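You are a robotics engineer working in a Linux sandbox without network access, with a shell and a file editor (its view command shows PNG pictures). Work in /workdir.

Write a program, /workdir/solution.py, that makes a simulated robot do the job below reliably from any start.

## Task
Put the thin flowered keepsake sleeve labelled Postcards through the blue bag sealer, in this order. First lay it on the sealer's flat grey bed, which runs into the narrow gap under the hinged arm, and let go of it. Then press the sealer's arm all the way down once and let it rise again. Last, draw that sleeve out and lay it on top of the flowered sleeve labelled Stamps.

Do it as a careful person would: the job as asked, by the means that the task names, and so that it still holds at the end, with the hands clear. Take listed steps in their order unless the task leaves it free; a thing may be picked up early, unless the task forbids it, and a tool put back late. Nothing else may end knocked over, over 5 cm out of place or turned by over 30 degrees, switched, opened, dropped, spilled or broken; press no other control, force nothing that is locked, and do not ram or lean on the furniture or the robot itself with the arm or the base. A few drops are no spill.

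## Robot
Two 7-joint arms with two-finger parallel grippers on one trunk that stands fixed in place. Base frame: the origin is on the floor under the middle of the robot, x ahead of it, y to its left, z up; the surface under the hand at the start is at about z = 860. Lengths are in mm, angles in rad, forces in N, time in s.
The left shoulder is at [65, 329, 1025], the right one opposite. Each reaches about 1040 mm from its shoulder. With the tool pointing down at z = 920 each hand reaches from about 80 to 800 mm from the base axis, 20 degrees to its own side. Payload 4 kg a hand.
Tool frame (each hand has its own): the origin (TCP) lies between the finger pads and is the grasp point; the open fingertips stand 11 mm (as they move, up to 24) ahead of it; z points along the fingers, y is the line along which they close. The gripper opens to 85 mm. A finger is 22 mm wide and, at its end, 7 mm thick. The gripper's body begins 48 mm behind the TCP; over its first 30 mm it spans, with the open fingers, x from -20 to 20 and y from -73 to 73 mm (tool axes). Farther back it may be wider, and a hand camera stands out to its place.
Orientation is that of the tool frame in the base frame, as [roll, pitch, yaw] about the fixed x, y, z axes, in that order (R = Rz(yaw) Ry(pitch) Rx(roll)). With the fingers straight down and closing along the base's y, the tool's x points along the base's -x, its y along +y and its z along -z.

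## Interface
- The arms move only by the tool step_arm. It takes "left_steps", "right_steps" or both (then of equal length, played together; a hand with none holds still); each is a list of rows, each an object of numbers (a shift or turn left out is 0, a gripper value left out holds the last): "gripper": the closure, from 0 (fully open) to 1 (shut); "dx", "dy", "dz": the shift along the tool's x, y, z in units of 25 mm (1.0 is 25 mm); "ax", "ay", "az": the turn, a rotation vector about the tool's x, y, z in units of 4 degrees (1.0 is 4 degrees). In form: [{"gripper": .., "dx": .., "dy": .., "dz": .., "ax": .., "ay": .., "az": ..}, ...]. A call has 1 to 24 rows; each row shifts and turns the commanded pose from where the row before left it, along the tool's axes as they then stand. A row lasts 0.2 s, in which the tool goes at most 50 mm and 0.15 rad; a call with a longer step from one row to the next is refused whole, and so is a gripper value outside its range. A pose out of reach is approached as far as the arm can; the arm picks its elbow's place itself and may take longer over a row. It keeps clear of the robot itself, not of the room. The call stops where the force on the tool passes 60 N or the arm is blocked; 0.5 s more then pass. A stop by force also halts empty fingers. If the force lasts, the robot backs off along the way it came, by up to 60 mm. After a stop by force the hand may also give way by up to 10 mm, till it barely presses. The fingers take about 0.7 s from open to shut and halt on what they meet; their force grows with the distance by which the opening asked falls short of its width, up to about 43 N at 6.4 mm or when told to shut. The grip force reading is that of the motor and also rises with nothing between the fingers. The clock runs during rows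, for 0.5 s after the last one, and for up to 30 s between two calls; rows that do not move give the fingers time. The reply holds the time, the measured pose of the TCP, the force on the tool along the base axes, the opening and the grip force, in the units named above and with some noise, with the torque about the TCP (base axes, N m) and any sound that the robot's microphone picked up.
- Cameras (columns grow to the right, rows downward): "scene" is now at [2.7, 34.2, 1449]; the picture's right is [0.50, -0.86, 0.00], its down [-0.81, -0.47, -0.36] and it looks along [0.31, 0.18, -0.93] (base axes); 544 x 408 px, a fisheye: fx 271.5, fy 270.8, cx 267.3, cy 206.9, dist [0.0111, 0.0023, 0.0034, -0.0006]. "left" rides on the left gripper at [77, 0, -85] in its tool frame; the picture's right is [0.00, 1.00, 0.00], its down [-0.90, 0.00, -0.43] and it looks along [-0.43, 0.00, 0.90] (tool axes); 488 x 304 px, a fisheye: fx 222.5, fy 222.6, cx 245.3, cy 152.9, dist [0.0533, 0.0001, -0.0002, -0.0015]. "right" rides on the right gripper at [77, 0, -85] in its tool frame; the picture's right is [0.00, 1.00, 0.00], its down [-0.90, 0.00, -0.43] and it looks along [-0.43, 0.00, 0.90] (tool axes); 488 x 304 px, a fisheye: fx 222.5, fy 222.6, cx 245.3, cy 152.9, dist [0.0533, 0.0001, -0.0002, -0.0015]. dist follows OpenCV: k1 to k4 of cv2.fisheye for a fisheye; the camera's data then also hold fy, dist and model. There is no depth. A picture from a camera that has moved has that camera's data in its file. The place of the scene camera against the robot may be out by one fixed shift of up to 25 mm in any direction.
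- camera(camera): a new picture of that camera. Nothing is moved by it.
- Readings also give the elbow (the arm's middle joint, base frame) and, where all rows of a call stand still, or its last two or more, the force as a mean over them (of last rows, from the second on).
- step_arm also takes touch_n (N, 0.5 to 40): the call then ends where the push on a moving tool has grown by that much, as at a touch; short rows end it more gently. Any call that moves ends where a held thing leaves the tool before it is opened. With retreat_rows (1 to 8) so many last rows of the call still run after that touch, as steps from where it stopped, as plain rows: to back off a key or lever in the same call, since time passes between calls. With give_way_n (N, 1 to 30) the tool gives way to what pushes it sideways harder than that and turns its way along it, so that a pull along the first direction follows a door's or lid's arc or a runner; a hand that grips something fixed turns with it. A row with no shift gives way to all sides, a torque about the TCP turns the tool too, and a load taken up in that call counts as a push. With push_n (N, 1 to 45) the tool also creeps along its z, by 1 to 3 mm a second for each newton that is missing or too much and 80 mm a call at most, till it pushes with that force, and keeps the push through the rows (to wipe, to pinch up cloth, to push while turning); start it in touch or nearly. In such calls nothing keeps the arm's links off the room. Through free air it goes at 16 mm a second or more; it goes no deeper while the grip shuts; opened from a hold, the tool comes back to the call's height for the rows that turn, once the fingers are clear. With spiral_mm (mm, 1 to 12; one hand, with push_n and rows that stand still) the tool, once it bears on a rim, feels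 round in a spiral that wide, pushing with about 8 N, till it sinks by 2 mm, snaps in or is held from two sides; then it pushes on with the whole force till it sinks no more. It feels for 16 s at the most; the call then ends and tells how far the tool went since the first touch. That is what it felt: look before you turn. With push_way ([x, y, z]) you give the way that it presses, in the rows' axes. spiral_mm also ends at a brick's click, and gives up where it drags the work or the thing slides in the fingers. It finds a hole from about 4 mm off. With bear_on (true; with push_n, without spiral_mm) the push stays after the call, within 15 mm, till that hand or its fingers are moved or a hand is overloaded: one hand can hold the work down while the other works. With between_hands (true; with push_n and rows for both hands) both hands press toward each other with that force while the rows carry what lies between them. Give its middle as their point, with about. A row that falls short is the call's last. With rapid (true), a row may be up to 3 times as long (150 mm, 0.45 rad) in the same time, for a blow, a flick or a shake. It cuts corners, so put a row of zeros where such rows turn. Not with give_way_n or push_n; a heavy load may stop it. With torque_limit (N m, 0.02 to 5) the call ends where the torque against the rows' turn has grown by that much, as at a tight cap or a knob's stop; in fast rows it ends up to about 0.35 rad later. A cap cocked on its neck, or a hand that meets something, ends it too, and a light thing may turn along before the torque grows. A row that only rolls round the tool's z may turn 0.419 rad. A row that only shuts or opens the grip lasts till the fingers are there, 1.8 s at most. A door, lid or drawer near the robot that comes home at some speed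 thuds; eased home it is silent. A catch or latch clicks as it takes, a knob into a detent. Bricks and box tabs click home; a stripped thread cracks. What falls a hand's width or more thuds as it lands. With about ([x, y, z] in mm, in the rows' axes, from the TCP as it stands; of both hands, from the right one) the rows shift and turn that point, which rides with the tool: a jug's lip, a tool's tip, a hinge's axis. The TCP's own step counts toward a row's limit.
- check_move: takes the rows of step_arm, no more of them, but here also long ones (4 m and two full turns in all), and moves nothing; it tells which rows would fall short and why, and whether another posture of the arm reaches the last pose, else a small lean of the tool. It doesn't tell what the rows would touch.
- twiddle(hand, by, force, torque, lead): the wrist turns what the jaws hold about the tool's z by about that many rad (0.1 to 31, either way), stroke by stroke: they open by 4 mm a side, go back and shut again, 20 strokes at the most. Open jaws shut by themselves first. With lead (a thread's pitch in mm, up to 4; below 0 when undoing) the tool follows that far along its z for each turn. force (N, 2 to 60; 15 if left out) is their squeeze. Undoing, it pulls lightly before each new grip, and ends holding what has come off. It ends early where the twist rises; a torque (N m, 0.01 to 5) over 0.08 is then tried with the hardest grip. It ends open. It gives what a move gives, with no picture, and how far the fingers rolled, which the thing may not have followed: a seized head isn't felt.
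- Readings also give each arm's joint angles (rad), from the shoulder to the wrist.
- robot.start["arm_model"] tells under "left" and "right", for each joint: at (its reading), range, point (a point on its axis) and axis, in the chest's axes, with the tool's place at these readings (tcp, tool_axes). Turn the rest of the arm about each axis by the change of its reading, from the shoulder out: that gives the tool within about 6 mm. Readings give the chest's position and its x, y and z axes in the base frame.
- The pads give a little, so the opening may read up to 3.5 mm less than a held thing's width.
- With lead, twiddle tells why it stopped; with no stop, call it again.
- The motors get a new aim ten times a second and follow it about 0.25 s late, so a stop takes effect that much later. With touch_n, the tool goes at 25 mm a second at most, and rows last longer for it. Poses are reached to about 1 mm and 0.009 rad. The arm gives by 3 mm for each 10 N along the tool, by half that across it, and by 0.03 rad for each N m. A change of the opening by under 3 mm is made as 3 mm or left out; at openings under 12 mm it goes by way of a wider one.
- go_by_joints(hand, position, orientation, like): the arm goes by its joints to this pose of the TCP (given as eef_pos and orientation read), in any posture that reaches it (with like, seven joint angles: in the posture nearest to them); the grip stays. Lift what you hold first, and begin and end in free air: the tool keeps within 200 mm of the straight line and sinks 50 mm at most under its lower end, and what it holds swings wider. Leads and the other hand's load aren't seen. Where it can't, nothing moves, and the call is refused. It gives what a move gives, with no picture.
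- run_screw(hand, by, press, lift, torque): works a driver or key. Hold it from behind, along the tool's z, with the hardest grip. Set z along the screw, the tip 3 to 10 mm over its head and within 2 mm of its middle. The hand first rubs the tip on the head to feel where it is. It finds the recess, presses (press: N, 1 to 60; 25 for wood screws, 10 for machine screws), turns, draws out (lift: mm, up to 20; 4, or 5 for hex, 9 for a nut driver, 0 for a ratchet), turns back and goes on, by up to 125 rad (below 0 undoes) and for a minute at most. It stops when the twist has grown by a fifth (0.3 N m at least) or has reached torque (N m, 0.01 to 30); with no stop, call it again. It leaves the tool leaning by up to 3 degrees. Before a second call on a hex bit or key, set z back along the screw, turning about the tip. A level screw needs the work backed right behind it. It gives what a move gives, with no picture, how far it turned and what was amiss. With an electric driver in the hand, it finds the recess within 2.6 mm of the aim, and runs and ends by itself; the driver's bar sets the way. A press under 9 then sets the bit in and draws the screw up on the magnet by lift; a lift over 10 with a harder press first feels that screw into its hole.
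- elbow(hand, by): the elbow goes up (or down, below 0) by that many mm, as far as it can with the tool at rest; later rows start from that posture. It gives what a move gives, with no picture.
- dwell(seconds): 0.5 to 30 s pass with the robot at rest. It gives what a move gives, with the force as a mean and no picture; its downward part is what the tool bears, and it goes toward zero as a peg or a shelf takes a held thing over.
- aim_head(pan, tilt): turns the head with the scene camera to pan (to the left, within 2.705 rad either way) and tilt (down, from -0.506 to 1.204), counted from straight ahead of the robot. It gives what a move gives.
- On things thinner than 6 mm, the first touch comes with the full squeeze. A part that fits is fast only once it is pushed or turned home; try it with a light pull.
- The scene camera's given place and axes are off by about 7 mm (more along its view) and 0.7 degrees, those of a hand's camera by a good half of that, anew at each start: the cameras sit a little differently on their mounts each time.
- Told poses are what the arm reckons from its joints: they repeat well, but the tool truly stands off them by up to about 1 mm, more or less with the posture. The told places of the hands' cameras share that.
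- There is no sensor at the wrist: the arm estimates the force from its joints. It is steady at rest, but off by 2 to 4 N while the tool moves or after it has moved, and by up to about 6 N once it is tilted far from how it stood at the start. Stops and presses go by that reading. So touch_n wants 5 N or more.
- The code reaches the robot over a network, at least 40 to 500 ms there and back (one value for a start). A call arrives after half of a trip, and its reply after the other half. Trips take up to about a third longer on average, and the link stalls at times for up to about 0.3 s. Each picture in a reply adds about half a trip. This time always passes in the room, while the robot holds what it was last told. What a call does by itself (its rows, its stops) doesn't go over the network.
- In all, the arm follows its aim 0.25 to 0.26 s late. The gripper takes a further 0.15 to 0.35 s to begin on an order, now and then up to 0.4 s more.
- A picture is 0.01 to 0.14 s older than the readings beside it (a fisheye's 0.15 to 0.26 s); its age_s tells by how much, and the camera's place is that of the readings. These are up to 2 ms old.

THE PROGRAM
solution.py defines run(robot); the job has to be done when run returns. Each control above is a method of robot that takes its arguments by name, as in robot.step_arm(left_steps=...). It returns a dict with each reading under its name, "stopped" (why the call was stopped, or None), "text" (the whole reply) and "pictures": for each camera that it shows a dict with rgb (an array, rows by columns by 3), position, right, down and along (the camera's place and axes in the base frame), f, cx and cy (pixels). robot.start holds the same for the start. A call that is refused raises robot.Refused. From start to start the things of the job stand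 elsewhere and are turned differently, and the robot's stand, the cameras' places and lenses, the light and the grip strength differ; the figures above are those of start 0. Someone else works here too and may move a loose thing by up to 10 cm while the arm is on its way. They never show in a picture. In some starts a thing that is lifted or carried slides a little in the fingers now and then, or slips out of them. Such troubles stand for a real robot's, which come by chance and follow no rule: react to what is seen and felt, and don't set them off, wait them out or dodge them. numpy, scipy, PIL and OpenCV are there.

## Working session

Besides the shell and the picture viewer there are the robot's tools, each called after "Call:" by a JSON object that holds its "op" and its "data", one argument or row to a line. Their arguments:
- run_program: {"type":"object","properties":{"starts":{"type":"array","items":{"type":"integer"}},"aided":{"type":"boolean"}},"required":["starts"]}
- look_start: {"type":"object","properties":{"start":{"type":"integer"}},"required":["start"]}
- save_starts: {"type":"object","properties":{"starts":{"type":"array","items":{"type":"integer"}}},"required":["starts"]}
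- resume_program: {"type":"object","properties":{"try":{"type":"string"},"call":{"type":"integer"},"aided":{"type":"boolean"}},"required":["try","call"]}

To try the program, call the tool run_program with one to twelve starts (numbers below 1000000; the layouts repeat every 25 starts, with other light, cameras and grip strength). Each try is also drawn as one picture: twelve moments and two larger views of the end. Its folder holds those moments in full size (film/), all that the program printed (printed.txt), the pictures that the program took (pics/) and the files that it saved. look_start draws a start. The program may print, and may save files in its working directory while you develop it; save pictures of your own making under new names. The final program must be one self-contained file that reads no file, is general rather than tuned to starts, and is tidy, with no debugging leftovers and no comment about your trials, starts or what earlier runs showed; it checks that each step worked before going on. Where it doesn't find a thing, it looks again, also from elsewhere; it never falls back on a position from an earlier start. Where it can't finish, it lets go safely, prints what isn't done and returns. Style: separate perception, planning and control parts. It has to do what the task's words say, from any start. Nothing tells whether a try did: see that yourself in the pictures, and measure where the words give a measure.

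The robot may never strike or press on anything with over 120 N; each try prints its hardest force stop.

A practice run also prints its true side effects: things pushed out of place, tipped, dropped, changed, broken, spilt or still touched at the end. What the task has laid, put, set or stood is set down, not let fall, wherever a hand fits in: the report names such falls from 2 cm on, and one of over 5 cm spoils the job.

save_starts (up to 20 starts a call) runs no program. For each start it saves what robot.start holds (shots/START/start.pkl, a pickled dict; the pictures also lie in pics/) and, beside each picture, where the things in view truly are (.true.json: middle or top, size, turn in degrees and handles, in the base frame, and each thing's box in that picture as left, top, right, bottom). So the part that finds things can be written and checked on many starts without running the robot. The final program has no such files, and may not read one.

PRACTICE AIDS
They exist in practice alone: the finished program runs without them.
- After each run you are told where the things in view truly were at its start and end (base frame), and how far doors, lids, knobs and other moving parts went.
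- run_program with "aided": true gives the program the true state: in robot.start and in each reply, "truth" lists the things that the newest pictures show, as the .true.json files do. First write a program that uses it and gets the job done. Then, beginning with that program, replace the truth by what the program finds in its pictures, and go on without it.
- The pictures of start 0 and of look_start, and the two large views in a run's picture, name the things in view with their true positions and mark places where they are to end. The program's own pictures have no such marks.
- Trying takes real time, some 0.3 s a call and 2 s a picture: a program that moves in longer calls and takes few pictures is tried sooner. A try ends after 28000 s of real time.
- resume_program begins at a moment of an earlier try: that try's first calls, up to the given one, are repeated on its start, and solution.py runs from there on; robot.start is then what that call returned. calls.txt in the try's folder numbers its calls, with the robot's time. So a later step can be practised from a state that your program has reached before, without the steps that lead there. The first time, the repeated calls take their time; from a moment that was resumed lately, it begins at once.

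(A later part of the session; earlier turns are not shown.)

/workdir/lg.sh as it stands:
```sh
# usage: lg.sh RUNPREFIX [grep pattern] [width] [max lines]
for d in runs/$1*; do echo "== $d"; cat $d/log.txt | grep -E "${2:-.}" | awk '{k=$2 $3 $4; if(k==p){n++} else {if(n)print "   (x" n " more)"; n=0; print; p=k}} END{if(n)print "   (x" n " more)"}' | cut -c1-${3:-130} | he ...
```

Call:
{"op": "run_program", "data": {
  "starts": [2,3,4,6,13,15,21,23],
  "aided": true
}}

```text
start 2: the program ran to its end; ended at 544 s after 354 calls; force stops 0; side effects: none; picture: runs/023_start2/film.png
truly, at the start (base frame, mm): keepsake sleeve middle [190.0, 117.0, 861.0], turned -180.0 degrees; bag sealer bed top [390.0, 145.0, 910.0], turned 90.0 degrees; bag sealer arm middle [460.0, 151.0, 976.0], turned to -0.0 degrees (shut 0.0, open 16.0); keepsake sleeve middle [393.0, -226.0, 861.0], turned 101.0 degrees; bag sealer middle [382.0, 130.0, 902.0], turned -90.0 degrees; bag sealer timer dial middle [406.0, -5.0, 884.0], turned to 0.0 degrees (shut 0.0, open 120.0); slide viewer power switch middle [395.0, -380.0, 909.0], turned to -0.0 degrees (shut 0.0, open 40.0); bag sealer cord middle [639.0, 136.0, 875.0]; small carton middle [620.0, -70.0, 1560.0], turned -89.0 degrees; slide viewer middle [490.0, -430.0, 945.0], turned -90.0 degrees; bag sealer plug middle [738.0, 130.0, 970.0], turned -90.0 degrees
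truly, at the end (base frame, mm): keepsake sleeve middle [317.0, 250.0, 911.0], turned -93.0 degrees; bag sealer bed top [390.0, 145.0, 910.0], turned 90.0 degrees; bag sealer arm middle [460.0, 151.0, 976.0], turned to -0.0 degrees (shut 0.0, open 16.0); keepsake sleeve middle [393.0, -226.0, 861.0], turned 101.0 degrees; slide viewer focus dial middle [392.0, -465.0, 903.0], turned to 0.0 degrees (shut 0.0, open 180.0); photo slide middle [310.0, -600.0, 865.0], turned -90.0 degrees; photo slide middle [250.0, -600.0, 865.0], turned -90.0 degrees; slide viewer power switch middle [395.0, -380.0, 909.0], turned to -0.0 degrees (shut 0.0, open 40.0); slide viewer middle [490.0, -430.0, 945.0], turned -90.0 degrees; photo slide middle [310.0, -660.0, 865.0], turned -90.0 degrees; slide tray middle [280.0, -660.0, 866.0], turned 90.0 degrees; photo slide middle [250.0, -660.0, 865.0], turned -90.0 degrees; photo slide middle [310.0, -720.0, 865.0], turned -90.0 degrees; photo slide middle [250.0, -720.0, 865.0], turned -90.0 degrees; bag sealer middle [383.0, 130.0, 902.0], turned -90.0 degrees; brass bangle middle [240.0, -870.0, 866.0], turned 90.0 degrees
truly, parts that move: bag sealer arm turns from 0 (shut) to 16 (open) degrees: -0 at the start, -0 to 14.7 on the way, -0 at the end; bag sealer timer dial turns from 0 (shut) to 120 (open) degrees: 0 at the start, 0 to 0 on the way, 0 at the end; slide viewer power switch turns from 0 (shut) to 40 (open) degrees: -0 at the start, -0 to -0 on the way, -0 at the end; slide viewer focus dial turns from 0 (shut) to 180 (open) degrees: 0 at the start, 0 to 0 on the way, 0 at the end
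Not done: laying the sleeve on the Stamps sleeve.

start 3: the program ran to its end; ended at 468 s after 347 calls; force stops 0; side effects: none; picture: runs/023_start3/film.png
truly, at the start (base frame, mm): keepsake sleeve middle [200.0, 136.0, 861.0], turned -173.0 degrees; bag sealer bed top [390.0, 95.0, 910.0], turned 90.0 degrees; bag sealer arm middle [460.0, 101.0, 976.0], turned to -0.0 degrees (shut 0.0, open 16.0); keepsake sleeve middle [334.0, -272.0, 861.0], turned 76.0 degrees; bag sealer timer dial middle [406.0, -55.0, 884.0], turned to 0.0 degrees (shut 0.0, open 120.0); bag sealer middle [382.0, 80.0, 902.0], turned -90.0 degrees; slide viewer power switch middle [395.0, -430.0, 909.0], turned to -0.0 degrees (shut 0.0, open 40.0); slide viewer middle [490.0, -480.0, 945.0], turned -90.0 degrees; bag sealer plug middle [738.0, 80.0, 970.0], turned -90.0 degrees; bag sealer cord middle [639.0, 86.0, 875.0]; slide viewer focus dial middle [392.0, -515.0, 903.0], turned to 0.0 degrees (shut 0.0, open 180.0)
truly, at the end (base frame, mm): keepsake sleeve middle [336.0, -264.0, 864.0], turned -105.0 degrees; bag sealer bed top [390.0, 95.0, 910.0], turned 90.0 degrees; bag sealer arm middle [460.0, 101.0, 976.0], turned to -0.0 degrees (shut 0.0, open 16.0); keepsake sleeve middle [334.0, -272.0, 861.0], turned 75.0 degrees; slide viewer focus dial middle [392.0, -515.0, 903.0], turned to 0.0 degrees (shut 0.0, open 180.0); slide viewer power switch middle [395.0, -430.0, 909.0], turned to -0.0 degrees (shut 0.0, open 40.0); slide viewer middle [490.0, -480.0, 945.0], turned -90.0 degrees; photo slide middle [310.0, -650.0, 865.0], turned -90.0 degrees; photo slide middle [250.0, -650.0, 865.0], turned -90.0 degrees; photo slide middle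 [310.0, -710.0, 865.0], turned -90.0 degrees; slide tray middle [280.0, -710.0, 866.0], turned 90.0 degrees; photo slide middle [250.0, -710.0, 865.0], turned -90.0 degrees; photo slide middle [310.0, -770.0, 865.0], turned -90.0 degrees; photo slide middle [250.0, -770.0, 865.0], turned -90.0 degrees; slide viewer plug middle [738.0, -600.0, 970.0], turned -90.0 degrees; bag sealer middle [383.0, 80.0, 902.0], turned -90.0 degrees
truly, parts that move: bag sealer arm turns from 0 (shut) to 16 (open) degrees: -0 at the start, -0 to 14.7 on the way, -0 at the end; bag sealer timer dial turns from 0 (shut) to 120 (open) degrees: 0 at the start, 0 to 0 on the way, 0 at the end; slide viewer power switch turns from 0 (shut) to 40 (open) degrees: -0 at the start, -0 to -0 on the way, -0 at the end; slide viewer focus dial turns from 0 (shut) to 180 (open) degrees: 0 at the start, 0 to 0 on the way, 0 at the end
Done.

start 4: the program ran to its end; ended at 457 s after 289 calls; force stops 0; side effects: none; picture: runs/023_start4/film.png
truly, at the start (base frame, mm): keepsake sleeve middle [250.0, 151.0, 861.0], turned -9.0 degrees; bag sealer bed top [440.0, 145.0, 910.0], turned 90.0 degrees; bag sealer arm middle [510.0, 151.0, 976.0], turned to -0.0 degrees (shut 0.0, open 16.0); keepsake sleeve middle [279.0, -354.0, 861.0], turned 40.0 degrees; bag sealer middle [432.0, 130.0, 902.0], turned -90.0 degrees; bag sealer timer dial middle [456.0, -5.0, 884.0], turned to 0.0 degrees (shut 0.0, open 120.0); bag sealer cord middle [689.0, 136.0, 875.0]; bag sealer plug middle [788.0, 130.0, 970.0], turned -90.0 degrees; slide viewer power switch middle [445.0, -380.0, 909.0], turned to -0.0 degrees (shut 0.0, open 40.0)
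truly, at the end (base frame, mm): keepsake sleeve middle [284.0, -352.0, 864.0], turned -120.0 degrees; bag sealer bed top [440.0, 145.0, 910.0], turned 90.0 degrees; bag sealer arm middle [510.0, 151.0, 976.0], turned to -0.0 degrees (shut 0.0, open 16.0); keepsake sleeve middle [279.0, -354.0, 861.0], turned 40.0 degrees; slide viewer focus dial middle [442.0, -465.0, 903.0], turned to 0.0 degrees (shut 0.0, open 180.0); photo slide middle [360.0, -600.0, 865.0], turned -90.0 degrees; photo slide middle [300.0, -600.0, 865.0], turned -90.0 degrees; photo slide middle [360.0, -660.0, 865.0], turned -90.0 degrees; slide tray middle [330.0, -660.0, 866.0], turned 90.0 degrees; photo slide middle [300.0, -660.0, 865.0], turned -90.0 degrees; slide viewer power switch middle [445.0, -380.0, 909.0], turned to -0.0 degrees (shut 0.0, open 40.0); photo slide middle [360.0, -720.0, 865.0], turned -90.0 degrees; photo slide middle [300.0, -720.0, 865.0], turned -90.0 degrees; slide viewer middle [540.0, -430.0, 945.0], turned -90.0 degrees; bag sealer middle [433.0, 130.0, 902.0], turned -90.0 degrees; brass bangle middle [290.0, -870.0, 866.0], turned 90.0 degrees
truly, parts that move: bag sealer arm turns from 0 (shut) to 16 (open) degrees: -0 at the start, -0 to 14.7 on the way, -0 at the end; bag sealer timer dial turns from 0 (shut) to 120 (open) degrees: 0 at the start, 0 to 0 on the way, 0 at the end; slide viewer power switch turns from 0 (shut) to 40 (open) degrees: -0 at the start, -0 to -0 on the way, -0 at the end; slide viewer focus dial turns from 0 (shut) to 180 (open) degrees: 0 at the start, 0 to 0 on the way, 0 at the end; safe three key slides from 0 (shut) to 3 (open) mm: -0 at the start, -0 to -0 on the way, -0 at the end
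Done.

start 6: the program ran to its end; ended at 605 s after 486 calls; force stops 0; side effects: none; picture: runs/023_start6/film.png
truly, at the start (base frame, mm): keepsake sleeve middle [240.0, 117.0, 861.0], turned -180.0 degrees; bag sealer bed top [440.0, 145.0, 910.0], turned 90.0 degrees; bag sealer arm middle [510.0, 151.0, 976.0], turned to -0.0 degrees (shut 0.0, open 16.0); keepsake sleeve middle [487.0, -171.0, 861.0], turned 11.0 degrees; bag sealer timer dial middle [456.0, -5.0, 884.0], turned to 0.0 degrees (shut 0.0, open 120.0); bag sealer middle [432.0, 130.0, 902.0], turned -90.0 degrees; slide viewer power switch middle [445.0, -380.0, 909.0], turned to -0.0 degrees (shut 0.0, open 40.0); slide viewer middle [540.0, -430.0, 945.0], turned -90.0 degrees; slide viewer focus dial middle [442.0, -465.0, 903.0], turned to 0.0 degrees (shut 0.0, open 180.0)
truly, at the end (base frame, mm): keepsake sleeve middle [366.0, 247.0, 911.0], turned -97.0 degrees; bag sealer bed top [440.0, 145.0, 910.0], turned 90.0 degrees; bag sealer arm middle [510.0, 151.0, 976.0], turned to -0.0 degrees (shut 0.0, open 16.0); keepsake sleeve middle [487.0, -171.0, 861.0], turned 11.0 degrees; slide viewer focus dial middle [442.0, -465.0, 903.0], turned to 0.0 degrees (shut 0.0, open 180.0); photo slide middle [360.0, -600.0, 865.0], turned -90.0 degrees; photo slide middle [300.0, -600.0, 865.0], turned -90.0 degrees; slide tray middle [330.0, -660.0, 866.0], turned 90.0 degrees; photo slide middle [360.0, -660.0, 865.0], turned -90.0 degrees; photo slide middle [300.0, -660.0, 865.0], turned -90.0 degrees; slide viewer power switch middle [445.0, -380.0, 909.0], turned to -0.0 degrees (shut 0.0, open 40.0); photo slide middle [360.0, -720.0, 865.0], turned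 -90.0 degrees; photo slide middle [300.0, -720.0, 865.0], turned -90.0 degrees; slide viewer middle [540.0, -430.0, 945.0], turned -90.0 degrees; bag sealer middle [433.0, 130.0, 902.0], turned -90.0 degrees; brass bangle middle [290.0, -870.0, 866.0], turned 90.0 degrees
truly, parts that move: bag sealer arm turns from 0 (shut) to 16 (open) degrees: -0 at the start, -0 to 14.6 on the way, -0 at the end; bag sealer timer dial turns from 0 (shut) to 120 (open) degrees: 0 at the start, 0 to 0 on the way, 0 at the end; slide viewer power switch turns from 0 (shut) to 40 (open) degrees: -0 at the start, -0 to -0 on the way, -0 at the end; slide viewer focus dial turns from 0 (shut) to 180 (open) degrees: 0 at the start, 0 to 0 on the way, 0 at the end
Not done: laying the sleeve on the Stamps sleeve.

start 13: the program ran to its end; ended at 547 s after 495 calls; force stops 0; side effects: none; picture: runs/023_start13/film.png
truly, at the start (base frame, mm): keepsake sleeve middle [240.0, 167.0, 861.0], turned -180.0 degrees; bag sealer bed top [440.0, 195.0, 910.0], turned 90.0 degrees; bag sealer arm middle [510.0, 201.0, 976.0], turned to -0.0 degrees (shut 0.0, open 16.0); keepsake sleeve middle [464.0, -111.0, 861.0], turned -14.0 degrees; bag sealer timer dial middle [456.0, 45.0, 884.0], turned to 0.0 degrees (shut 0.0, open 120.0); bag sealer middle [432.0, 180.0, 902.0], turned -90.0 degrees; slide viewer power switch middle [445.0, -330.0, 909.0], turned to -0.0 degrees (shut 0.0, open 40.0); bag sealer cord middle [689.0, 186.0, 875.0]; slide viewer middle [540.0, -380.0, 945.0], turned -90.0 degrees; bag sealer plug middle [788.0, 180.0, 970.0], turned -90.0 degrees
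truly, at the end (base frame, mm): keepsake sleeve middle [368.0, 297.0, 911.0], turned -91.0 degrees; bag sealer bed top [440.0, 195.0, 910.0], turned 90.0 degrees; bag sealer arm middle [510.0, 201.0, 976.0], turned to -0.0 degrees (shut 0.0, open 16.0); keepsake sleeve middle [464.0, -111.0, 861.0], turned -14.0 degrees; photo slide middle [360.0, -550.0, 865.0], turned -90.0 degrees; photo slide middle [300.0, -550.0, 865.0], turned -90.0 degrees; photo slide middle [360.0, -610.0, 865.0], turned -90.0 degrees; slide tray middle [330.0, -610.0, 866.0], turned 90.0 degrees; photo slide middle [300.0, -610.0, 865.0], turned -90.0 degrees; slide viewer focus dial middle [442.0, -415.0, 903.0], turned to 0.0 degrees (shut 0.0, open 180.0); photo slide middle [360.0, -670.0, 865.0], turned -90.0 degrees; photo slide middle [300.0, -670.0, 865.0], turned -90.0 degrees; slide viewer power switch middle [445.0, -330.0, 909.0], turned to -0.0 degrees (shut 0.0, open 40.0); slide viewer middle [540.0, -380.0, 945.0], turned -90.0 degrees; bag sealer middle [433.0, 180.0, 902.0], turned -90.0 degrees; brass bangle middle [290.0, -820.0, 866.0], turned 90.0 degrees
truly, parts that move: bag sealer arm turns from 0 (shut) to 16 (open) degrees: -0 at the start, -0 to 14.7 on the way, -0 at the end; bag sealer timer dial turns from 0 (shut) to 120 (open) degrees: 0 at the start, 0 to 0 on the way, 0 at the end; slide viewer power switch turns from 0 (shut) to 40 (open) degrees: -0 at the start, -0 to -0 on the way, -0 at the end; slide viewer focus dial turns from 0 (shut) to 180 (open) degrees: 0 at the start, 0 to 0 on the way, 0 at the end
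Not done: laying the sleeve on the Stamps sleeve.

start 15: the program ran to its end; ended at 451 s after 333 calls; force stops 0; side effects: none; picture: runs/023_start15/film.png
truly, at the start (base frame, mm): keepsake sleeve middle [305.0, 132.0, 861.0], turned -5.0 degrees; bag sealer bed top [490.0, 145.0, 910.0], turned 90.0 degrees; bag sealer arm middle [560.0, 151.0, 976.0], turned to -0.0 degrees (shut 0.0, open 16.0); keepsake sleeve middle [535.0, -143.0, 861.0], turned 78.0 degrees; bag sealer timer dial middle [506.0, -5.0, 884.0], turned to 0.0 degrees (shut 0.0, open 120.0); bag sealer middle [482.0, 130.0, 902.0], turned -90.0 degrees; slide viewer power switch middle [495.0, -380.0, 909.0], turned to -0.0 degrees (shut 0.0, open 40.0)
truly, at the end (base frame, mm): keepsake sleeve middle [538.0, -143.0, 864.0], turned 80.0 degrees; bag sealer bed top [490.0, 145.0, 910.0], turned 90.0 degrees; bag sealer arm middle [560.0, 151.0, 976.0], turned to -0.0 degrees (shut 0.0, open 16.0); keepsake sleeve middle [536.0, -143.0, 861.0], turned 78.0 degrees; photo slide middle [350.0, -600.0, 865.0], turned -90.0 degrees; photo slide middle [410.0, -600.0, 865.0], turned -90.0 degrees; slide viewer focus dial middle [492.0, -465.0, 903.0], turned to 0.0 degrees (shut 0.0, open 180.0); photo slide middle [350.0, -660.0, 865.0], turned -90.0 degrees; slide tray middle [380.0, -660.0, 866.0], turned 90.0 degrees; photo slide middle [410.0, -660.0, 865.0], turned -90.0 degrees; slide viewer power switch middle [495.0, -380.0, 909.0], turned to -0.0 degrees (shut 0.0, open 40.0); photo slide middle [350.0, -720.0, 865.0], turned -90.0 degrees; photo slide middle [410.0, -720.0, 865.0], turned -90.0 degrees; slide viewer middle [590.0, -430.0, 945.0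], turned -90.0 degrees; brass bangle middle [340.0, -870.0, 866.0], turned 90.0 degrees; bag sealer middle [483.0, 130.0, 902.0], turned -90.0 degrees
truly, parts that move: bag sealer arm turns from 0 (shut) to 16 (open) degrees: -0 at the start, -0 to 14.8 on the way, -0 at the end; bag sealer timer dial turns from 0 (shut) to 120 (open) degrees: 0 at the start, 0 to 0 on the way, 0 at the end; slide viewer power switch turns from 0 (shut) to 40 (open) degrees: -0 at the start, -0 to -0 on the way, -0 at the end; slide viewer focus dial turns from 0 (shut) to 180 (open) degrees: 0 at the start, 0 to 0 on the way, 0 at the end
Done.

start 21: the program ran to its end; ended at 576 s after 581 calls; force stops 0; side effects: none; picture: runs/023_start21/film.png
truly, at the start (base frame, mm): keepsake sleeve middle [190.0, 117.0, 861.0], turned -180.0 degrees; bag sealer bed top [390.0, 145.0, 910.0], turned 90.0 degrees; bag sealer arm middle [460.0, 151.0, 976.0], turned to -0.0 degrees (shut 0.0, open 16.0); keepsake sleeve middle [416.0, -195.0, 861.0], turned 174.0 degrees; bag sealer timer dial middle [406.0, -5.0, 884.0], turned to 0.0 degrees (shut 0.0, open 120.0); bag sealer middle [382.0, 130.0, 902.0], turned -90.0 degrees; slide viewer power switch middle [395.0, -380.0, 909.0], turned to -0.0 degrees (shut 0.0, open 40.0); slide viewer middle [490.0, -430.0, 945.0], turned -90.0 degrees; bag sealer cord middle [639.0, 136.0, 875.0]
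truly, at the end (base frame, mm): keepsake sleeve middle [315.0, 250.0, 911.0], turned -93.0 degrees; bag sealer bed top [390.0, 145.0, 910.0], turned 90.0 degrees; bag sealer arm middle [460.0, 151.0, 976.0], turned to -0.0 degrees (shut 0.0, open 16.0); keepsake sleeve middle [416.0, -195.0, 861.0], turned 174.0 degrees; slide viewer focus dial middle [392.0, -465.0, 903.0], turned to 0.0 degrees (shut 0.0, open 180.0); photo slide middle [310.0, -600.0, 865.0], turned -90.0 degrees; slide viewer power switch middle [395.0, -380.0, 909.0], turned to -0.0 degrees (shut 0.0, open 40.0); photo slide middle [250.0, -600.0, 865.0], turned -90.0 degrees; slide viewer middle [490.0, -430.0, 945.0], turned -90.0 degrees; photo slide middle [310.0, -660.0, 865.0], turned -90.0 degrees; slide tray middle [280.0, -660.0, 866.0], turned 90.0 degrees; photo slide middle [250.0, -660.0, 865.0], turned -90.0 degrees; photo slide middle [310.0, -720.0, 865.0], turned -90.0 degrees; photo slide middle [250.0, -720.0, 865.0], turned -90.0 degrees; bag sealer middle [383.0, 130.0, 902.0], turned -90.0 degrees; brass bangle middle [240.0, -870.0, 866.0], turned 90.0 degrees
truly, parts that move: bag sealer arm turns from 0 (shut) to 16 (open) degrees: -0 at the start, -0 to 14.7 on the way, -0 at the end; bag sealer timer dial turns from 0 (shut) to 120 (open) degrees: 0 at the start, 0 to 0 on the way, 0 at the end; slide viewer power switch turns from 0 (shut) to 40 (open) degrees: -0 at the start, -0 to -0 on the way, -0 at the end; slide viewer focus dial turns from 0 (shut) to 180 (open) degrees: 0 at the start, 0 to 0 on the way, 0 at the end
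Not done: laying the sleeve on the Stamps sleeve.

start 23: the program ran to its end; ended at 626 s after 389 calls; force stops 0; side effects: none; picture: runs/023_start23/film.png
truly, at the start (base frame, mm): keepsake sleeve middle [190.0, 117.0, 861.0], turned -180.0 degrees; bag sealer bed top [390.0, 145.0, 910.0], turned 90.0 degrees; bag sealer arm middle [460.0, 151.0, 976.0], turned to -0.0 degrees (shut 0.0, open 16.0); keepsake sleeve middle [248.0, -177.0, 861.0], turned -164.0 degrees; bag sealer timer dial middle [406.0, -5.0, 884.0], turned to 0.0 degrees (shut 0.0, open 120.0); bag sealer middle [382.0, 130.0, 902.0], turned -90.0 degrees; slide viewer power switch middle [395.0, -380.0, 909.0], turned to -0.0 degrees (shut 0.0, open 40.0); bag sealer cord middle [639.0, 136.0, 875.0]; bag sealer plug middle [738.0, 130.0, 970.0], turned -90.0 degrees; slide viewer middle [490.0, -430.0, 945.0], turned -90.0 degrees; small carton middle [620.0, 200.0, 1560.0], turned -91.0 degrees
truly, at the end (base frame, mm): keepsake sleeve middle [248.0, -177.0, 864.0], turned -165.0 degrees; bag sealer bed top [390.0, 145.0, 910.0], turned 90.0 degrees; bag sealer arm middle [460.0, 151.0, 976.0], turned to -0.0 degrees (shut 0.0, open 16.0); keepsake sleeve middle [248.0, -177.0, 861.0], turned -165.0 degrees; slide viewer focus dial middle [392.0, -465.0, 903.0], turned to 0.0 degrees (shut 0.0, open 180.0); photo slide middle [310.0, -600.0, 865.0], turned -90.0 degrees; photo slide middle [250.0, -600.0, 865.0], turned -90.0 degrees; slide viewer power switch middle [395.0, -380.0, 909.0], turned to -0.0 degrees (shut 0.0, open 40.0); slide viewer middle [490.0, -430.0, 945.0], turned -90.0 degrees; photo slide middle [310.0, -660.0, 865.0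], turned -90.0 degrees; slide tray middle [280.0, -660.0, 866.0], turned 90.0 degrees; photo slide middle [250.0, -660.0, 865.0], turned -90.0 degrees; photo slide middle [310.0, -720.0, 865.0], turned -90.0 degrees; photo slide middle [250.0, -720.0, 865.0], turned -90.0 degrees; bag sealer middle [383.0, 130.0, 902.0], turned -90.0 degrees; brass bangle middle [240.0, -870.0, 866.0], turned 90.0 degrees
truly, parts that move: bag sealer arm turns from 0 (shut) to 16 (open) degrees: -0 at the start, -0 to 14.6 on the way, -0 at the end; bag sealer timer dial turns from 0 (shut) to 120 (open) degrees: 0 at the start, 0 to 0 on the way, 0 at the end; slide viewer power switch turns from 0 (shut) to 40 (open) degrees: -0 at the start, -0 to -0 on the way, -0 at the end; slide viewer focus dial turns from 0 (shut) to 180 (open) degrees: 0 at the start, 0 to 0 on the way, 0 at the end
Done.
```

```bash
cd /workdir; sh lg.sh 023 'Trouble|short|REFUSED|LOW|STOP|LAY|one|HEARD|While' 130
```

```text
== runs/023_start13
95#68 in_hand None expected (228,210,941 y-90 t6)
323#219   short left (row 8: the arm would meet the robot's body; short by 12.0 mm and 0.332 rad
323#220   short left  (row 8: the arm would meet the robot's body; short by 9.0 mm and 0.209 rad
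323#221   short left (row 8: the arm would meet the robot's body; short by 15.0 mm and 0.436 rad
323#222   short left (row 8: the arm would meet the robot's body; short by 12.0 mm and 0.314 rad
323#223   short left  (row 8: the arm would meet the robot's body; short by 9.0 mm and 0.244 rad
323#224   short left  (row 8: the arm would meet the robot's body; short by 5.0 mm and 0.122 rad
323#225   short left (row 8: the arm would meet the robot's body; short by 19.0 mm and 0.524 rad
323#226   short left (row 8: the arm would meet the robot's body; short by 15.0 mm and 0.419 rad
323#227   short left  (row 8: the arm would meet the robot's body; short by 6.0 mm and 0.157 rad
323#228   short left 9 (row 9: the arm would meet the robot's body; short by 29.0 mm and 0.0 rad
323#229   short left (row 9: the arm would meet the robot's body; short by 52.0 mm and 0.035 rad
323#230   short left (row 8: the arm would meet the robot's body; short by 22.0 mm and 0.628 rad
330#234   short left (row 8: the arm would meet the robot's body; short by 12.0 mm and 0.332 rad
330#235   short left  (row 8: the arm would meet the robot's body; short by 9.0 mm and 0.209 rad
330#236   short left (row 8: the arm would meet the robot's body; short by 15.0 mm and 0.436 rad
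330#237   short left (row 8: the arm would meet the robot's body; short by 12.0 mm and 0.314 rad
330#238   short left (row 8: the arm would meet the robot's body; short by 10.0 mm and 0.262 rad
330#239   short left  (row 8: the arm would meet the robot's body; short by 5.0 mm and 0.122 rad
330#240   short left (row 8: the arm would meet the robot's body; short by 19.0 mm and 0.524 rad
330#241   short left (row 8: the arm would meet the robot's body; short by 15.0 mm and 0.419 rad
330#242   short left  (row 8: the arm would meet the robot's body; short by 6.0 mm and 0.157 rad
330#243   short left 9 (row 9: the arm would meet the robot's body; short by 36.0 mm and 0.0 rad
330#244   short left (row 9: the arm would meet the robot's body; short by 52.0 mm and 0.035 rad
330#245   short left (row 8: the arm would meet the robot's body; short by 22.0 mm and 0.628 rad
330#245 Trouble: the left arm found no way to where it is needed.
352#254   short left (row 8: the arm would meet the robot's body; short by 12.0 mm and 0.332 rad
352#255   short left  (row 8: the arm would meet the robot's body; short by 9.0 mm and 0.209 rad
352#256   short left (row 8: the arm would meet the robot's body; short by 15.0 mm and 0.436 rad
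352#257   short left (row 8: the arm would meet the robot's body; short by 12.0 mm and 0.314 rad
352#258   short left  (row 8: the arm would meet the robot's body; short by 9.0 mm and 0.244 rad
352#259   short left  (row 8: the arm would meet the robot's body; short by 5.0 mm and 0.122 rad
352#260   short left (row 8: the arm would meet the robot's body; short by 19.0 mm and 0.524 rad
352#261   short left (row 8: the arm would meet the robot's body; short by 15.0 mm and 0.419 rad
352#262   short left  (row 8: the arm would meet the robot's body; short by 6.0 mm and 0.157 rad
352#263   short left 9 (row 9: the arm would meet the robot's body; short by 29.0 mm and 0.0 rad
352#264   short left (row 9: the arm would meet the robot's body; short by 52.0 mm and 0.035 rad
352#265   short left (row 8: the arm would meet the robot's body; short by 22.0 mm and 0.628 rad
360#269   short left (row 8: the arm would meet the robot's body; short by 12.0 mm and 0.332 rad
360#270   short left  (row 8: the arm would meet the robot's body; short by 9.0 mm and 0.209 rad
360#271   short left (row 8: the arm would meet the robot's body; short by 15.0 mm and 0.436 rad
360#272   short left (row 8: the arm would meet the robot's body; short by 12.0 mm and 0.314 rad
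360#273   short left  (row 8: the arm would meet the robot's body; short by 9.0 mm and 0.244 rad
360#274   short left  (row 8: the arm would meet the robot's body; short by 5.0 mm and 0.122 rad
360#275   short left (row 8: the arm would meet the robot's body; short by 19.0 mm and 0.524 rad
360#276   short left (row 8: the arm would meet the robot's body; short by 15.0 mm and 0.419 rad
360#277   short left  (row 8: the arm would meet the robot's body; short by 6.0 mm and 0.157 rad
360#278   short left 9 (row 9: the arm would meet the robot's body; short by 36.0 mm and 0.0 rad
360#279   short left (row 9: the arm would meet the robot's body; short by 52.0 mm and 0.035 rad
360#280   short left (row 8: the arm would meet the robot's body; short by 22.0 mm and 0.628 rad
360#280 Trouble: the left arm found no way to where it is needed.
382#289   short left (row 8: the arm would meet the robot's body; short by 12.0 mm and 0.332 rad
382#290   short left  (row 8: the arm would meet the robot's body; short by 9.0 mm and 0.209 rad
382#291   short left (row 8: the arm would meet the robot's body; short by 15.0 mm and 0.436 rad
382#292   short left (row 8: the arm would meet the robot's body; short by 12.0 mm and 0.314 rad
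382#293   short left (row 8: the arm would meet the robot's body; short by 10.0 mm and 0.262 rad
382#294   short left  (row 8: the arm would meet the robot's body; short by 5.0 mm and 0.122 rad
382#295   short left (row 8: the arm would meet the robot's body; short by 19.0 mm and 0.524 rad
382#296   short left (row 8: the arm would meet the robot's body; short by 15.0 mm and 0.419 rad
382#297   short left  (row 8: the arm would meet the robot's body; short by 6.0 mm and 0.157 rad
382#298   short left 9 (row 9: the arm would meet the robot's body; short by 29.0 mm and 0.0 rad
382#299   short left (row 9: the arm would meet the robot's body; short by 52.0 mm and 0.035 rad
382#300   short left (row 8: the arm would meet the robot's body; short by 22.0 mm and 0.628 rad
389#304   short left (row 8: the arm would meet the robot's body; short by 12.0 mm and 0.332 rad
389#305   short left  (row 8: the arm would meet the robot's body; short by 9.0 mm and 0.209 rad
389#306   short left (row 8: the arm would meet the robot's body; short by 15.0 mm and 0.436 rad
389#307   short left (row 8: the arm would meet the robot's body; short by 12.0 mm and 0.314 rad
389#308   short left  (row 8: the arm would meet the robot's body; short by 9.0 mm and 0.244 rad
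389#309   short left  (row 8: the arm would meet the robot's body; short by 5.0 mm and 0.122 rad
389#310   short left (row 8: the arm would meet the robot's body; short by 19.0 mm and 0.524 rad
389#311   short left (row 8: the arm would meet the robot's body; short by 15.0 mm and 0.419 rad
389#312   short left  (row 8: the arm would meet the robot's body; short by 6.0 mm and 0.157 rad
389#313   short left 9 (row 9: the arm would meet the robot's body; short by 36.0 mm and 0.0 rad
389#314   short left (row 9: the arm would meet the robot's body; short by 52.0 mm and 0.035 rad
389#315   short left (row 8: the arm would meet the robot's body; short by 22.0 mm and 0.628 rad
389#315 Trouble: the left arm found no way to where it is needed.
411#324   short left (row 8: the arm would meet the robot's body; short by 12.0 mm and 0.332 rad
411#325   short left  (row 8: the arm would meet the robot's body; short by 9.0 mm and 0.209 rad
411#326   short left (row 8: the arm would meet the robot's body; short by 16.0 mm and 0.436 rad
411#327   short left (row 8: the arm would meet the robot's body; short by 12.0 mm and 0.314 rad
411#328   short left (row 8: the arm would meet the robot's body; short by 10.0 mm and 0.262 rad
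411#329   short left  (row 8: the arm would meet the robot's body; short by 5.0 mm and 0.122 rad
411#330   short left (row 8: the arm would meet the robot's body; short by 19.0 mm and 0.524 rad
411#331   short left (row 8: the arm would meet the robot's body; short by 15.0 mm and 0.419 rad
411#332   short left  (row 8: the arm would meet the robot's body; short by 6.0 mm and 0.157 rad
411#333   short left 9 (row 9: the arm would meet the robot's body; short by 28.0 mm and 0.0 rad
411#334   short left (row 9: the arm would meet the robot's body; short by 51.0 mm and 0.035 rad
411#335   short left (row 8: the arm would meet the robot's body; short by 22.0 mm and 0.628 rad
418#339   short left (row 8: the arm would meet the robot's body; short by 12.0 mm and 0.332 rad
418#340   short left  (row 8: the arm would meet the robot's body; short by 9.0 mm and 0.209 rad
418#341   short left (row 8: the arm would meet the robot's body; short by 15.0 mm and 0.436 rad
418#342   short left (row 8: the arm would meet the robot's body; short by 12.0 mm and 0.314 rad
418#343   short left (row 8: the arm would meet the robot's body; short by 10.0 mm and 0.262 rad
418#344   short left  (row 8: the arm would meet the robot's body; short by 5.0 mm and 0.122 rad
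418#345   short left (row 8: the arm would meet the robot's body; short by 19.0 mm and 0.524 rad
418#346   short left (row 8: the arm would meet the robot's body; short by 15.0 mm and 0.419 rad
418#347   short left  (row 8: the arm would meet the robot's body; short by 6.0 mm and 0.157 rad
418#348   short left 9 (row 9: the arm would meet the robot's body; short by 36.0 mm and 0.0 rad
418#349   short left (row 9: the arm would meet the robot's body; short by 52.0 mm and 0.035 rad
418#350   short left (row 8: the arm would meet the robot's body; short by 22.0 mm and 0.628 rad
418#350 Trouble: the left arm found no way to where it is needed.
440#359   short left (row 8: the arm would meet the robot's body; short by 13.0 mm and 0.349 rad
440#360   short left  (row 8: the arm would meet the robot's body; short by 9.0 mm and 0.227 rad
440#361   short left (row 8: the arm would meet the robot's body; short by 16.0 mm and 0.436 rad
440#362   short left (row 8: the arm would meet the robot's body; short by 12.0 mm and 0.314 rad
440#363   short left (row 8: the arm would meet the robot's body; short by 10.0 mm and 0.262 rad
440#364   short left  (row 8: the arm would meet the robot's body; short by 5.0 mm and 0.122 rad
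440#365   short left (row 8: the arm would meet the robot's body; short by 19.0 mm and 0.524 rad
440#366   short left (row 8: the arm would meet the robot's body; short by 15.0 mm and 0.419 rad
440#367   short left  (row 8: the arm would meet the robot's body; short by 6.0 mm and 0.157 rad
440#368   short left 9 (row 9: the arm would meet the robot's body; short by 32.0 mm and 0.0 rad
440#369   short left (row 9: the arm would meet the robot's body; short by 51.0 mm and 0.035 rad
440#370   short left (row 8: the arm would meet the robot's body; short by 22.0 mm and 0.628 rad
447#374   short left (row 8: the arm would meet the robot's body; short by 12.0 mm and 0.332 rad
447#375   short left  (row 8: the arm would meet the robot's body; short by 9.0 mm and 0.209 rad
447#376   short left (row 8: the arm would meet the robot's body; short by 15.0 mm and 0.436 rad
447#377   short left (row 8: the arm would meet the robot's body; short by 12.0 mm and 0.314 rad
447#378   short left  (row 8: the arm would meet the robot's body; short by 9.0 mm and 0.244 rad
447#379   short left  (row 8: the arm would meet the robot's body; short by 5.0 mm and 0.122 rad
447#380   short left (row 8: the arm would meet the robot's body; short by 19.0 mm and 0.524 rad
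447#381   short left (row 8: the arm would meet the robot's body; short by 15.0 mm and 0.419 rad
447#382   short left  (row 8: the arm would meet the robot's body; short by 6.0 mm and 0.157 rad
447#383   short left 9 (row 9: the arm would meet the robot's body; short by 36.0 mm and 0.0 rad
447#384   short left (row 9: the arm would meet the robot's body; short by 51.0 mm and 0.035 rad
447#385   short left (row 8: the arm would meet the robot's body; short by 22.0 mm and 0.628 rad
447#385 Trouble: the left arm found no way to where it is needed.
469#394   short left (row 8: the arm would meet the robot's body; short by 12.0 mm and 0.332 rad
469#395   short left  (row 8: the arm would meet the robot's body; short by 9.0 mm and 0.209 rad
469#396   short left (row 8: the arm would meet the robot's body; short by 15.0 mm and 0.436 rad
469#397   short left (row 8: the arm would meet the robot's body; short by 12.0 mm and 0.314 rad
469#398   short left (row 8: the arm would meet the robot's body; short by 10.0 mm and 0.262 rad
469#399   short left  (row 8: the arm would meet the robot's body; short by 5.0 mm and 0.122 rad
469#400   short left (row 8: the arm would meet the robot's body; short by 19.0 mm and 0.524 rad
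469#401   short left (row 8: the arm would meet the robot's body; short by 15.0 mm and 0.419 rad
469#402   short left  (row 8: the arm would meet the robot's body; short by 6.0 mm and 0.157 rad
469#403   short left 9 (row 9: the arm would meet the robot's body; short by 28.0 mm and 0.0 rad
469#404   short left (row 9: the arm would meet the robot's body; short by 52.0 mm and 0.035 rad
469#405   short left (row 8: the arm would meet the robot's body; short by 22.0 mm and 0.628 rad
476#409   short left (row 8: the arm would meet the robot's body; short by 12.0 mm and 0.332 rad
476#410   short left  (row 8: the arm would meet the robot's body; short by 9.0 mm and 0.209 rad
476#411   short left (row 8: the arm would meet the robot's body; short by 15.0 mm and 0.436 rad
476#412   short left (row 8: the arm would meet the robot's body; short by 12.0 mm and 0.314 rad
476#413   short left  (row 8: the arm would meet the robot's body; short by 9.0 mm and 0.244 rad
476#414   short left  (row 8: the arm would meet the robot's body; short by 5.0 mm and 0.122 rad
476#415   short left (row 8: the arm would meet the robot's body; short by 19.0 mm and 0.524 rad
476#416   short left (row 8: the arm would meet the robot's body; short by 15.0 mm and 0.419 rad
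476#417   short left  (row 8: the arm would meet the robot's body; short by 6.0 mm and 0.157 rad
476#418   short left 9 (row 9: the arm would meet the robot's body; short by 36.0 mm and 0.0 rad
476#419   short left (row 9: the arm would meet the robot's body; short by 52.0 mm and 0.035 rad
476#420   short left (row 8: the arm would meet the robot's body; short by 22.0 mm and 0.628 rad
476#420 Trouble: the left arm found no way to where it is needed.
498#429   short left (row 8: the arm would meet the robot's body; short by 12.0 mm and 0.332 rad
498#430   short left  (row 8: the arm would meet the robot's body; short by 9.0 mm and 0.209 rad
498#431   short left (row 8: the arm would meet the robot's body; short by 16.0 mm and 0.436 rad
498#432   short left (row 8: the arm would meet the robot's body; short by 12.0 mm and 0.314 rad
498#433   short left (row 8: the arm would meet the robot's body; short by 10.0 mm and 0.262 rad
498#434   short left  (row 8: the arm would meet the robot's body; short by 5.0 mm and 0.122 rad
< truncated lines 160-530 >
...ft  (row 8: the arm would meet the robot's body; short by 6.0 mm and 0.122 rad
379#274   short left 0, 11, 12, 13 (row 8: joint 6, 7 at its end; short by 20.0 mm and 0.489 rad
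379#275   short left (row 8: the arm would meet the robot's body; short by 11.0 mm and 0.227 rad
379#276   short left (row 8: the arm would meet the robot's body; short by 23.0 mm and 0.506 rad
379#277   short left 9 (row 9: the arm would meet the robot's body; short by 38.0 mm and 0.0 rad
379#277 Trouble: the left arm found no way to where it is needed.
414#288   short left (row 8: the arm would meet the robot's body; short by 36.0 mm and 0.873 rad
414#289   short left (row 8: the arm would meet the robot's body; short by 34.0 mm and 0.785 rad
414#290   short left (row 8: the arm would meet the robot's body; short by 33.0 mm and 0.768 rad
414#291   short left (row 8: the arm would meet the robot's body; short by 31.0 mm and 0.698 rad
414#292   short left (row 8: the arm would meet the robot's body; short by 40.0 mm and 0.942 rad
414#293   short left (row 8: the arm would meet the robot's body; short by 29.0 mm and 0.663 rad
414#294   short left (row 8: the arm would meet the robot's body; short by 27.0 mm and 0.593 rad
414#295   short left  (row 8: the arm would meet the robot's body; short by 6.0 mm and 0.122 rad
414#296   short left 0, 11, 12, 13 (row 8: joint 6, 7 at its end; short by 20.0 mm and 0.489 rad
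414#297   short left (row 8: the arm would meet the robot's body; short by 11.0 mm and 0.227 rad
414#298   short left (row 8: the arm would meet the robot's body; short by 24.0 mm and 0.506 rad
414#299   short left 9 (row 9: the arm would meet the robot's body; short by 38.0 mm and 0.0 rad
414#300   short left (row 8: the arm would meet the robot's body; short by 36.0 mm and 0.873 rad
414#301   short left (row 8: the arm would meet the robot's body; short by 34.0 mm and 0.785 rad
414#302   short left (row 8: the arm would meet the robot's body; short by 33.0 mm and 0.768 rad
414#303   short left (row 8: the arm would meet the robot's body; short by 31.0 mm and 0.698 rad
414#304   short left (row 8: the arm would meet the robot's body; short by 40.0 mm and 0.942 rad
414#305   short left (row 8: the arm would meet the robot's body; short by 29.0 mm and 0.663 rad
414#306   short left (row 8: the arm would meet the robot's body; short by 27.0 mm and 0.593 rad
414#307   short left  (row 8: the arm would meet the robot's body; short by 6.0 mm and 0.122 rad
414#308   short left 0, 11, 12, 13 (row 8: joint 6, 7 at its end; short by 20.0 mm and 0.489 rad
414#309   short left (row 8: the arm would meet the robot's body; short by 11.0 mm and 0.227 rad
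414#310   short left (row 8: the arm would meet the robot's body; short by 24.0 mm and 0.506 rad
414#311   short left 9 (row 9: the arm would meet the robot's body; short by 38.0 mm and 0.0 rad
414#311 Trouble: the left arm found no way to where it is needed.
448#322   short left (row 8: the arm would meet the robot's body; short by 36.0 mm and 0.873 rad
448#323   short left (row 8: the arm would meet the robot's body; short by 34.0 mm and 0.785 rad
448#324   short left  (row 8: the arm would meet the robot's body; short by 32.0 mm and 0.75 rad
448#325   short left (row 8: the arm would meet the robot's body; short by 31.0 mm and 0.681 rad
448#326   short left (row 8: the arm would meet the robot's body; short by 40.0 mm and 0.942 rad
448#327   short left (row 8: the arm would meet the robot's body; short by 29.0 mm and 0.663 rad
448#328   short left (row 8: the arm would meet the robot's body; short by 27.0 mm and 0.593 rad
448#329   short left  (row 8: the arm would meet the robot's body; short by 6.0 mm and 0.122 rad
448#330   short left 0, 11, 12, 13 (row 8: joint 6, 7 at its end; short by 20.0 mm and 0.489 rad
448#331   short left (row 8: the arm would meet the robot's body; short by 11.0 mm and 0.227 rad
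448#332   short left (row 8: the arm would meet the robot's body; short by 23.0 mm and 0.506 rad
448#333   short left 9 (row 9: the arm would meet the robot's body; short by 38.0 mm and 0.0 rad
448#334   short left (row 8: the arm would meet the robot's body; short by 36.0 mm and 0.873 rad
448#335   short left (row 8: the arm would meet the robot's body; short by 34.0 mm and 0.785 rad
448#336   short left  (row 8: the arm would meet the robot's body; short by 32.0 mm and 0.75 rad
448#337   short left (row 8: the arm would meet the robot's body; short by 31.0 mm and 0.681 rad
448#338   short left (row 8: the arm would meet the robot's body; short by 40.0 mm and 0.942 rad
448#339   short left (row 8: the arm would meet the robot's body; short by 29.0 mm and 0.663 rad
448#340   short left (row 8: the arm would meet the robot's body; short by 27.0 mm and 0.593 rad
448#341   short left  (row 8: the arm would meet the robot's body; short by 6.0 mm and 0.122 rad
448#342   short left 0, 11, 12, 13 (row 8: joint 6, 7 at its end; short by 20.0 mm and 0.489 rad
448#343   short left (row 8: the arm would meet the robot's body; short by 11.0 mm and 0.227 rad
448#344   short left (row 8: the arm would meet the robot's body; short by 23.0 mm and 0.506 rad
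448#345   short left 9 (row 9: the arm would meet the robot's body; short by 38.0 mm and 0.0 rad
448#345 Trouble: the left arm found no way to where it is needed.
483#356   short left (row 8: the arm would meet the robot's body; short by 36.0 mm and 0.873 rad
483#357   short left (row 8: the arm would meet the robot's body; short by 34.0 mm and 0.785 rad
483#358   short left  (row 8: the arm would meet the robot's body; short by 32.0 mm and 0.75 rad
483#359   short left (row 8: the arm would meet the robot's body; short by 30.0 mm and 0.681 rad
483#360   short left (row 8: the arm would meet the robot's body; short by 40.0 mm and 0.942 rad
483#361   short left (row 8: the arm would meet the robot's body; short by 29.0 mm and 0.663 rad
483#362   short left (row 8: the arm would meet the robot's body; short by 27.0 mm and 0.593 rad
483#363   short left  (row 8: the arm would meet the robot's body; short by 6.0 mm and 0.122 rad
483#364   short left 0, 11, 12, 13 (row 8: joint 6, 7 at its end; short by 20.0 mm and 0.489 rad
483#365   short left (row 8: the arm would meet the robot's body; short by 11.0 mm and 0.227 rad
483#366   short left (row 8: the arm would meet the robot's body; short by 23.0 mm and 0.506 rad
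483#367   short left 9 (row 9: the arm would meet the robot's body; short by 38.0 mm and 0.0 rad
483#368   short left (row 8: the arm would meet the robot's body; short by 36.0 mm and 0.873 rad
483#369   short left (row 8: the arm would meet the robot's body; short by 34.0 mm and 0.785 rad
483#370   short left  (row 8: the arm would meet the robot's body; short by 32.0 mm and 0.75 rad
483#371   short left (row 8: the arm would meet the robot's body; short by 30.0 mm and 0.681 rad
483#372   short left (row 8: the arm would meet the robot's body; short by 40.0 mm and 0.942 rad
483#373   short left (row 8: the arm would meet the robot's body; short by 29.0 mm and 0.663 rad
483#374   short left (row 8: the arm would meet the robot's body; short by 27.0 mm and 0.593 rad
483#375   short left  (row 8: the arm would meet the robot's body; short by 6.0 mm and 0.122 rad
483#376   short left 0, 11, 12, 13 (row 8: joint 6, 7 at its end; short by 20.0 mm and 0.489 rad
483#377   short left (row 8: the arm would meet the robot's body; short by 11.0 mm and 0.227 rad
483#378   short left (row 8: the arm would meet the robot's body; short by 23.0 mm and 0.506 rad
483#379   short left 9 (row 9: the arm would meet the robot's body; short by 38.0 mm and 0.0 rad
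483#379 Trouble: the left arm found no way to where it is needed.
518#390   short left (row 8: the arm would meet the robot's body; short by 36.0 mm and 0.873 rad
518#391   short left (row 8: the arm would meet the robot's body; short by 34.0 mm and 0.768 rad
518#392   short left  (row 8: the arm would meet the robot's body; short by 32.0 mm and 0.75 rad
518#393   short left (row 8: the arm would meet the robot's body; short by 30.0 mm and 0.681 rad
518#394   short left (row 8: the arm would meet the robot's body; short by 40.0 mm and 0.942 rad
518#395   short left (row 8: the arm would meet the robot's body; short by 29.0 mm and 0.663 rad
518#396   short left (row 8: the arm would meet the robot's body; short by 27.0 mm and 0.593 rad
518#397   short left  (row 8: the arm would meet the robot's body; short by 6.0 mm and 0.122 rad
518#398   short left 0, 11, 12, 13 (row 8: joint 6, 7 at its end; short by 20.0 mm and 0.489 rad
518#399   short left (row 8: the arm would meet the robot's body; short by 11.0 mm and 0.227 rad
518#400   short left (row 8: the arm would meet the robot's body; short by 23.0 mm and 0.506 rad
518#401   short left 9 (row 9: the arm would meet the robot's body; short by 38.0 mm and 0.0 rad
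518#402   short left (row 8: the arm would meet the robot's body; short by 36.0 mm and 0.873 rad
518#403   short left (row 8: the arm would meet the robot's body; short by 34.0 mm and 0.768 rad
518#404   short left  (row 8: the arm would meet the robot's body; short by 32.0 mm and 0.75 rad
518#405   short left (row 8: the arm would meet the robot's body; short by 30.0 mm and 0.681 rad
518#406   short left (row 8: the arm would meet the robot's body; short by 40.0 mm and 0.942 rad
518#407   short left (row 8: the arm would meet the robot's body; short by 29.0 mm and 0.663 rad
518#408   short left (row 8: the arm would meet the robot's body; short by 27.0 mm and 0.593 rad
518#409   short left  (row 8: the arm would meet the robot's body; short by 6.0 mm and 0.122 rad
518#410   short left 0, 11, 12, 13 (row 8: joint 6, 7 at its end; short by 20.0 mm and 0.489 rad
518#411   short left (row 8: the arm would meet the robot's body; short by 11.0 mm and 0.227 rad
518#412   short left (row 8: the arm would meet the robot's body; short by 23.0 mm and 0.506 rad
518#413   short left 9 (row 9: the arm would meet the robot's body; short by 38.0 mm and 0.0 rad
518#413 Trouble: the left arm found no way to where it is needed.
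553#424   short left (row 8: the arm would meet the robot's body; short by 36.0 mm and 0.873 rad
553#425   short left (row 8: the arm would meet the robot's body; short by 34.0 mm and 0.768 rad
553#426   short left  (row 8: the arm would meet the robot's body; short by 32.0 mm and 0.75 rad
553#427   short left (row 8: the arm would meet the robot's body; short by 31.0 mm and 0.681 rad
553#428   short left (row 8: the arm would meet the robot's body; short by 40.0 mm and 0.942 rad
553#429   short left (row 8: the arm would meet the robot's body; short by 29.0 mm and 0.663 rad
553#430   short left (row 8: the arm would meet the robot's body; short by 27.0 mm and 0.593 rad
553#431   short left  (row 8: the arm would meet the robot's body; short by 6.0 mm and 0.122 rad
553#432   short left 0, 11, 12, 13 (row 8: joint 6, 7 at its end; short by 20.0 mm and 0.489 rad
553#433   short left (row 8: the arm would meet the robot's body; short by 11.0 mm and 0.227 rad
553#434   short left (row 8: the arm would meet the robot's body; short by 24.0 mm and 0.506 rad
553#435   short left 9 (row 9: the arm would meet the robot's body; short by 38.0 mm and 0.0 rad
553#436   short left (row 8: the arm would meet the robot's body; short by 36.0 mm and 0.873 rad
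553#437   short left (row 8: the arm would meet the robot's body; short by 34.0 mm and 0.768 rad
553#438   short left  (row 8: the arm would meet the robot's body; short by 32.0 mm and 0.75 rad
553#439   short left (row 8: the arm would meet the robot's body; short by 31.0 mm and 0.681 rad
553#440   short left (row 8: the arm would meet the robot's body; short by 40.0 mm and 0.942 rad
553#441   short left (row 8: the arm would meet the robot's body; short by 29.0 mm and 0.663 rad
553#442   short left (row 8: the arm would meet the robot's body; short by 27.0 mm and 0.593 rad
553#443   short left  (row 8: the arm would meet the robot's body; short by 6.0 mm and 0.122 rad
553#444   short left 0, 11, 12, 13 (row 8: joint 6, 7 at its end; short by 20.0 mm and 0.489 rad
553#445   short left (row 8: the arm would meet the robot's body; short by 11.0 mm and 0.227 rad
553#446   short left (row 8: the arm would meet the robot's body; short by 24.0 mm and 0.506 rad
553#447   short left 9 (row 9: the arm would meet the robot's body; short by 38.0 mm and 0.0 rad
553#447 Trouble: the left arm found no way to where it is needed.
587#458   short left (row 8: the arm would meet the robot's body; short by 36.0 mm and 0.873 rad
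587#459   short left (row 8: the arm would meet the robot's body; short by 35.0 mm and 0.785 rad
587#460   short left  (row 8: the arm would meet the robot's body; short by 32.0 mm and 0.75 rad
587#461   short left (row 8: the arm would meet the robot's body; short by 31.0 mm and 0.681 rad
587#462   short left (row 8: the arm would meet the robot's body; short by 40.0 mm and 0.942 rad
587#463   short left (row 8: the arm would meet the robot's body; short by 29.0 mm and 0.663 rad
587#464   short left (row 8: the arm would meet the robot's body; short by 27.0 mm and 0.593 rad
587#465   short left  (row 8: the arm would meet the robot's body; short by 6.0 mm and 0.122 rad
587#466   short left 0, 11, 12, 13 (row 8: joint 6, 7 at its end; short by 21.0 mm and 0.489 rad
587#467   short left (row 8: the arm would meet the robot's body; short by 11.0 mm and 0.227 rad
587#468   short left (row 8: the arm would meet the robot's body; short by 24.0 mm and 0.506 rad
587#469   short left 9 (row 9: the arm would meet the robot's body; short by 38.0 mm and 0.0 rad
587#470   short left (row 8: the arm would meet the robot's body; short by 36.0 mm and 0.873 rad
587#471   short left (row 8: the arm would meet the robot's body; short by 35.0 mm and 0.785 rad
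587#472   short left  (row 8: the arm would meet the robot's body; short by 32.0 mm and 0.75 rad
587#473   short left (row 8: the arm would meet the robot's body; short by 31.0 mm and 0.681 rad
587#474   short left (row 8: the arm would meet the robot's body; short by 40.0 mm and 0.942 rad
587#475   short left (row 8: the arm would meet the robot's body; short by 29.0 mm and 0.663 rad
587#476   short left (row 8: the arm would meet the robot's body; short by 27.0 mm and 0.593 rad
587#477   short left  (row 8: the arm would meet the robot's body; short by 6.0 mm and 0.122 rad
587#478   short left 0, 11, 12, 13 (row 8: joint 6, 7 at its end; short by 21.0 mm and 0.489 rad
587#479   short left (row 8: the arm would meet the robot's body; short by 11.0 mm and 0.227 rad
587#480   short left (row 8: the arm would meet the robot's body; short by 24.0 mm and 0.506 rad
587#481   short left 9 (row 9: the arm would meet the robot's body; short by 38.0 mm and 0.0 rad
587#481 Trouble: the left arm found no way to where it is needed.
604#486 Not done: laying the sleeve on the Stamps sleeve.
```

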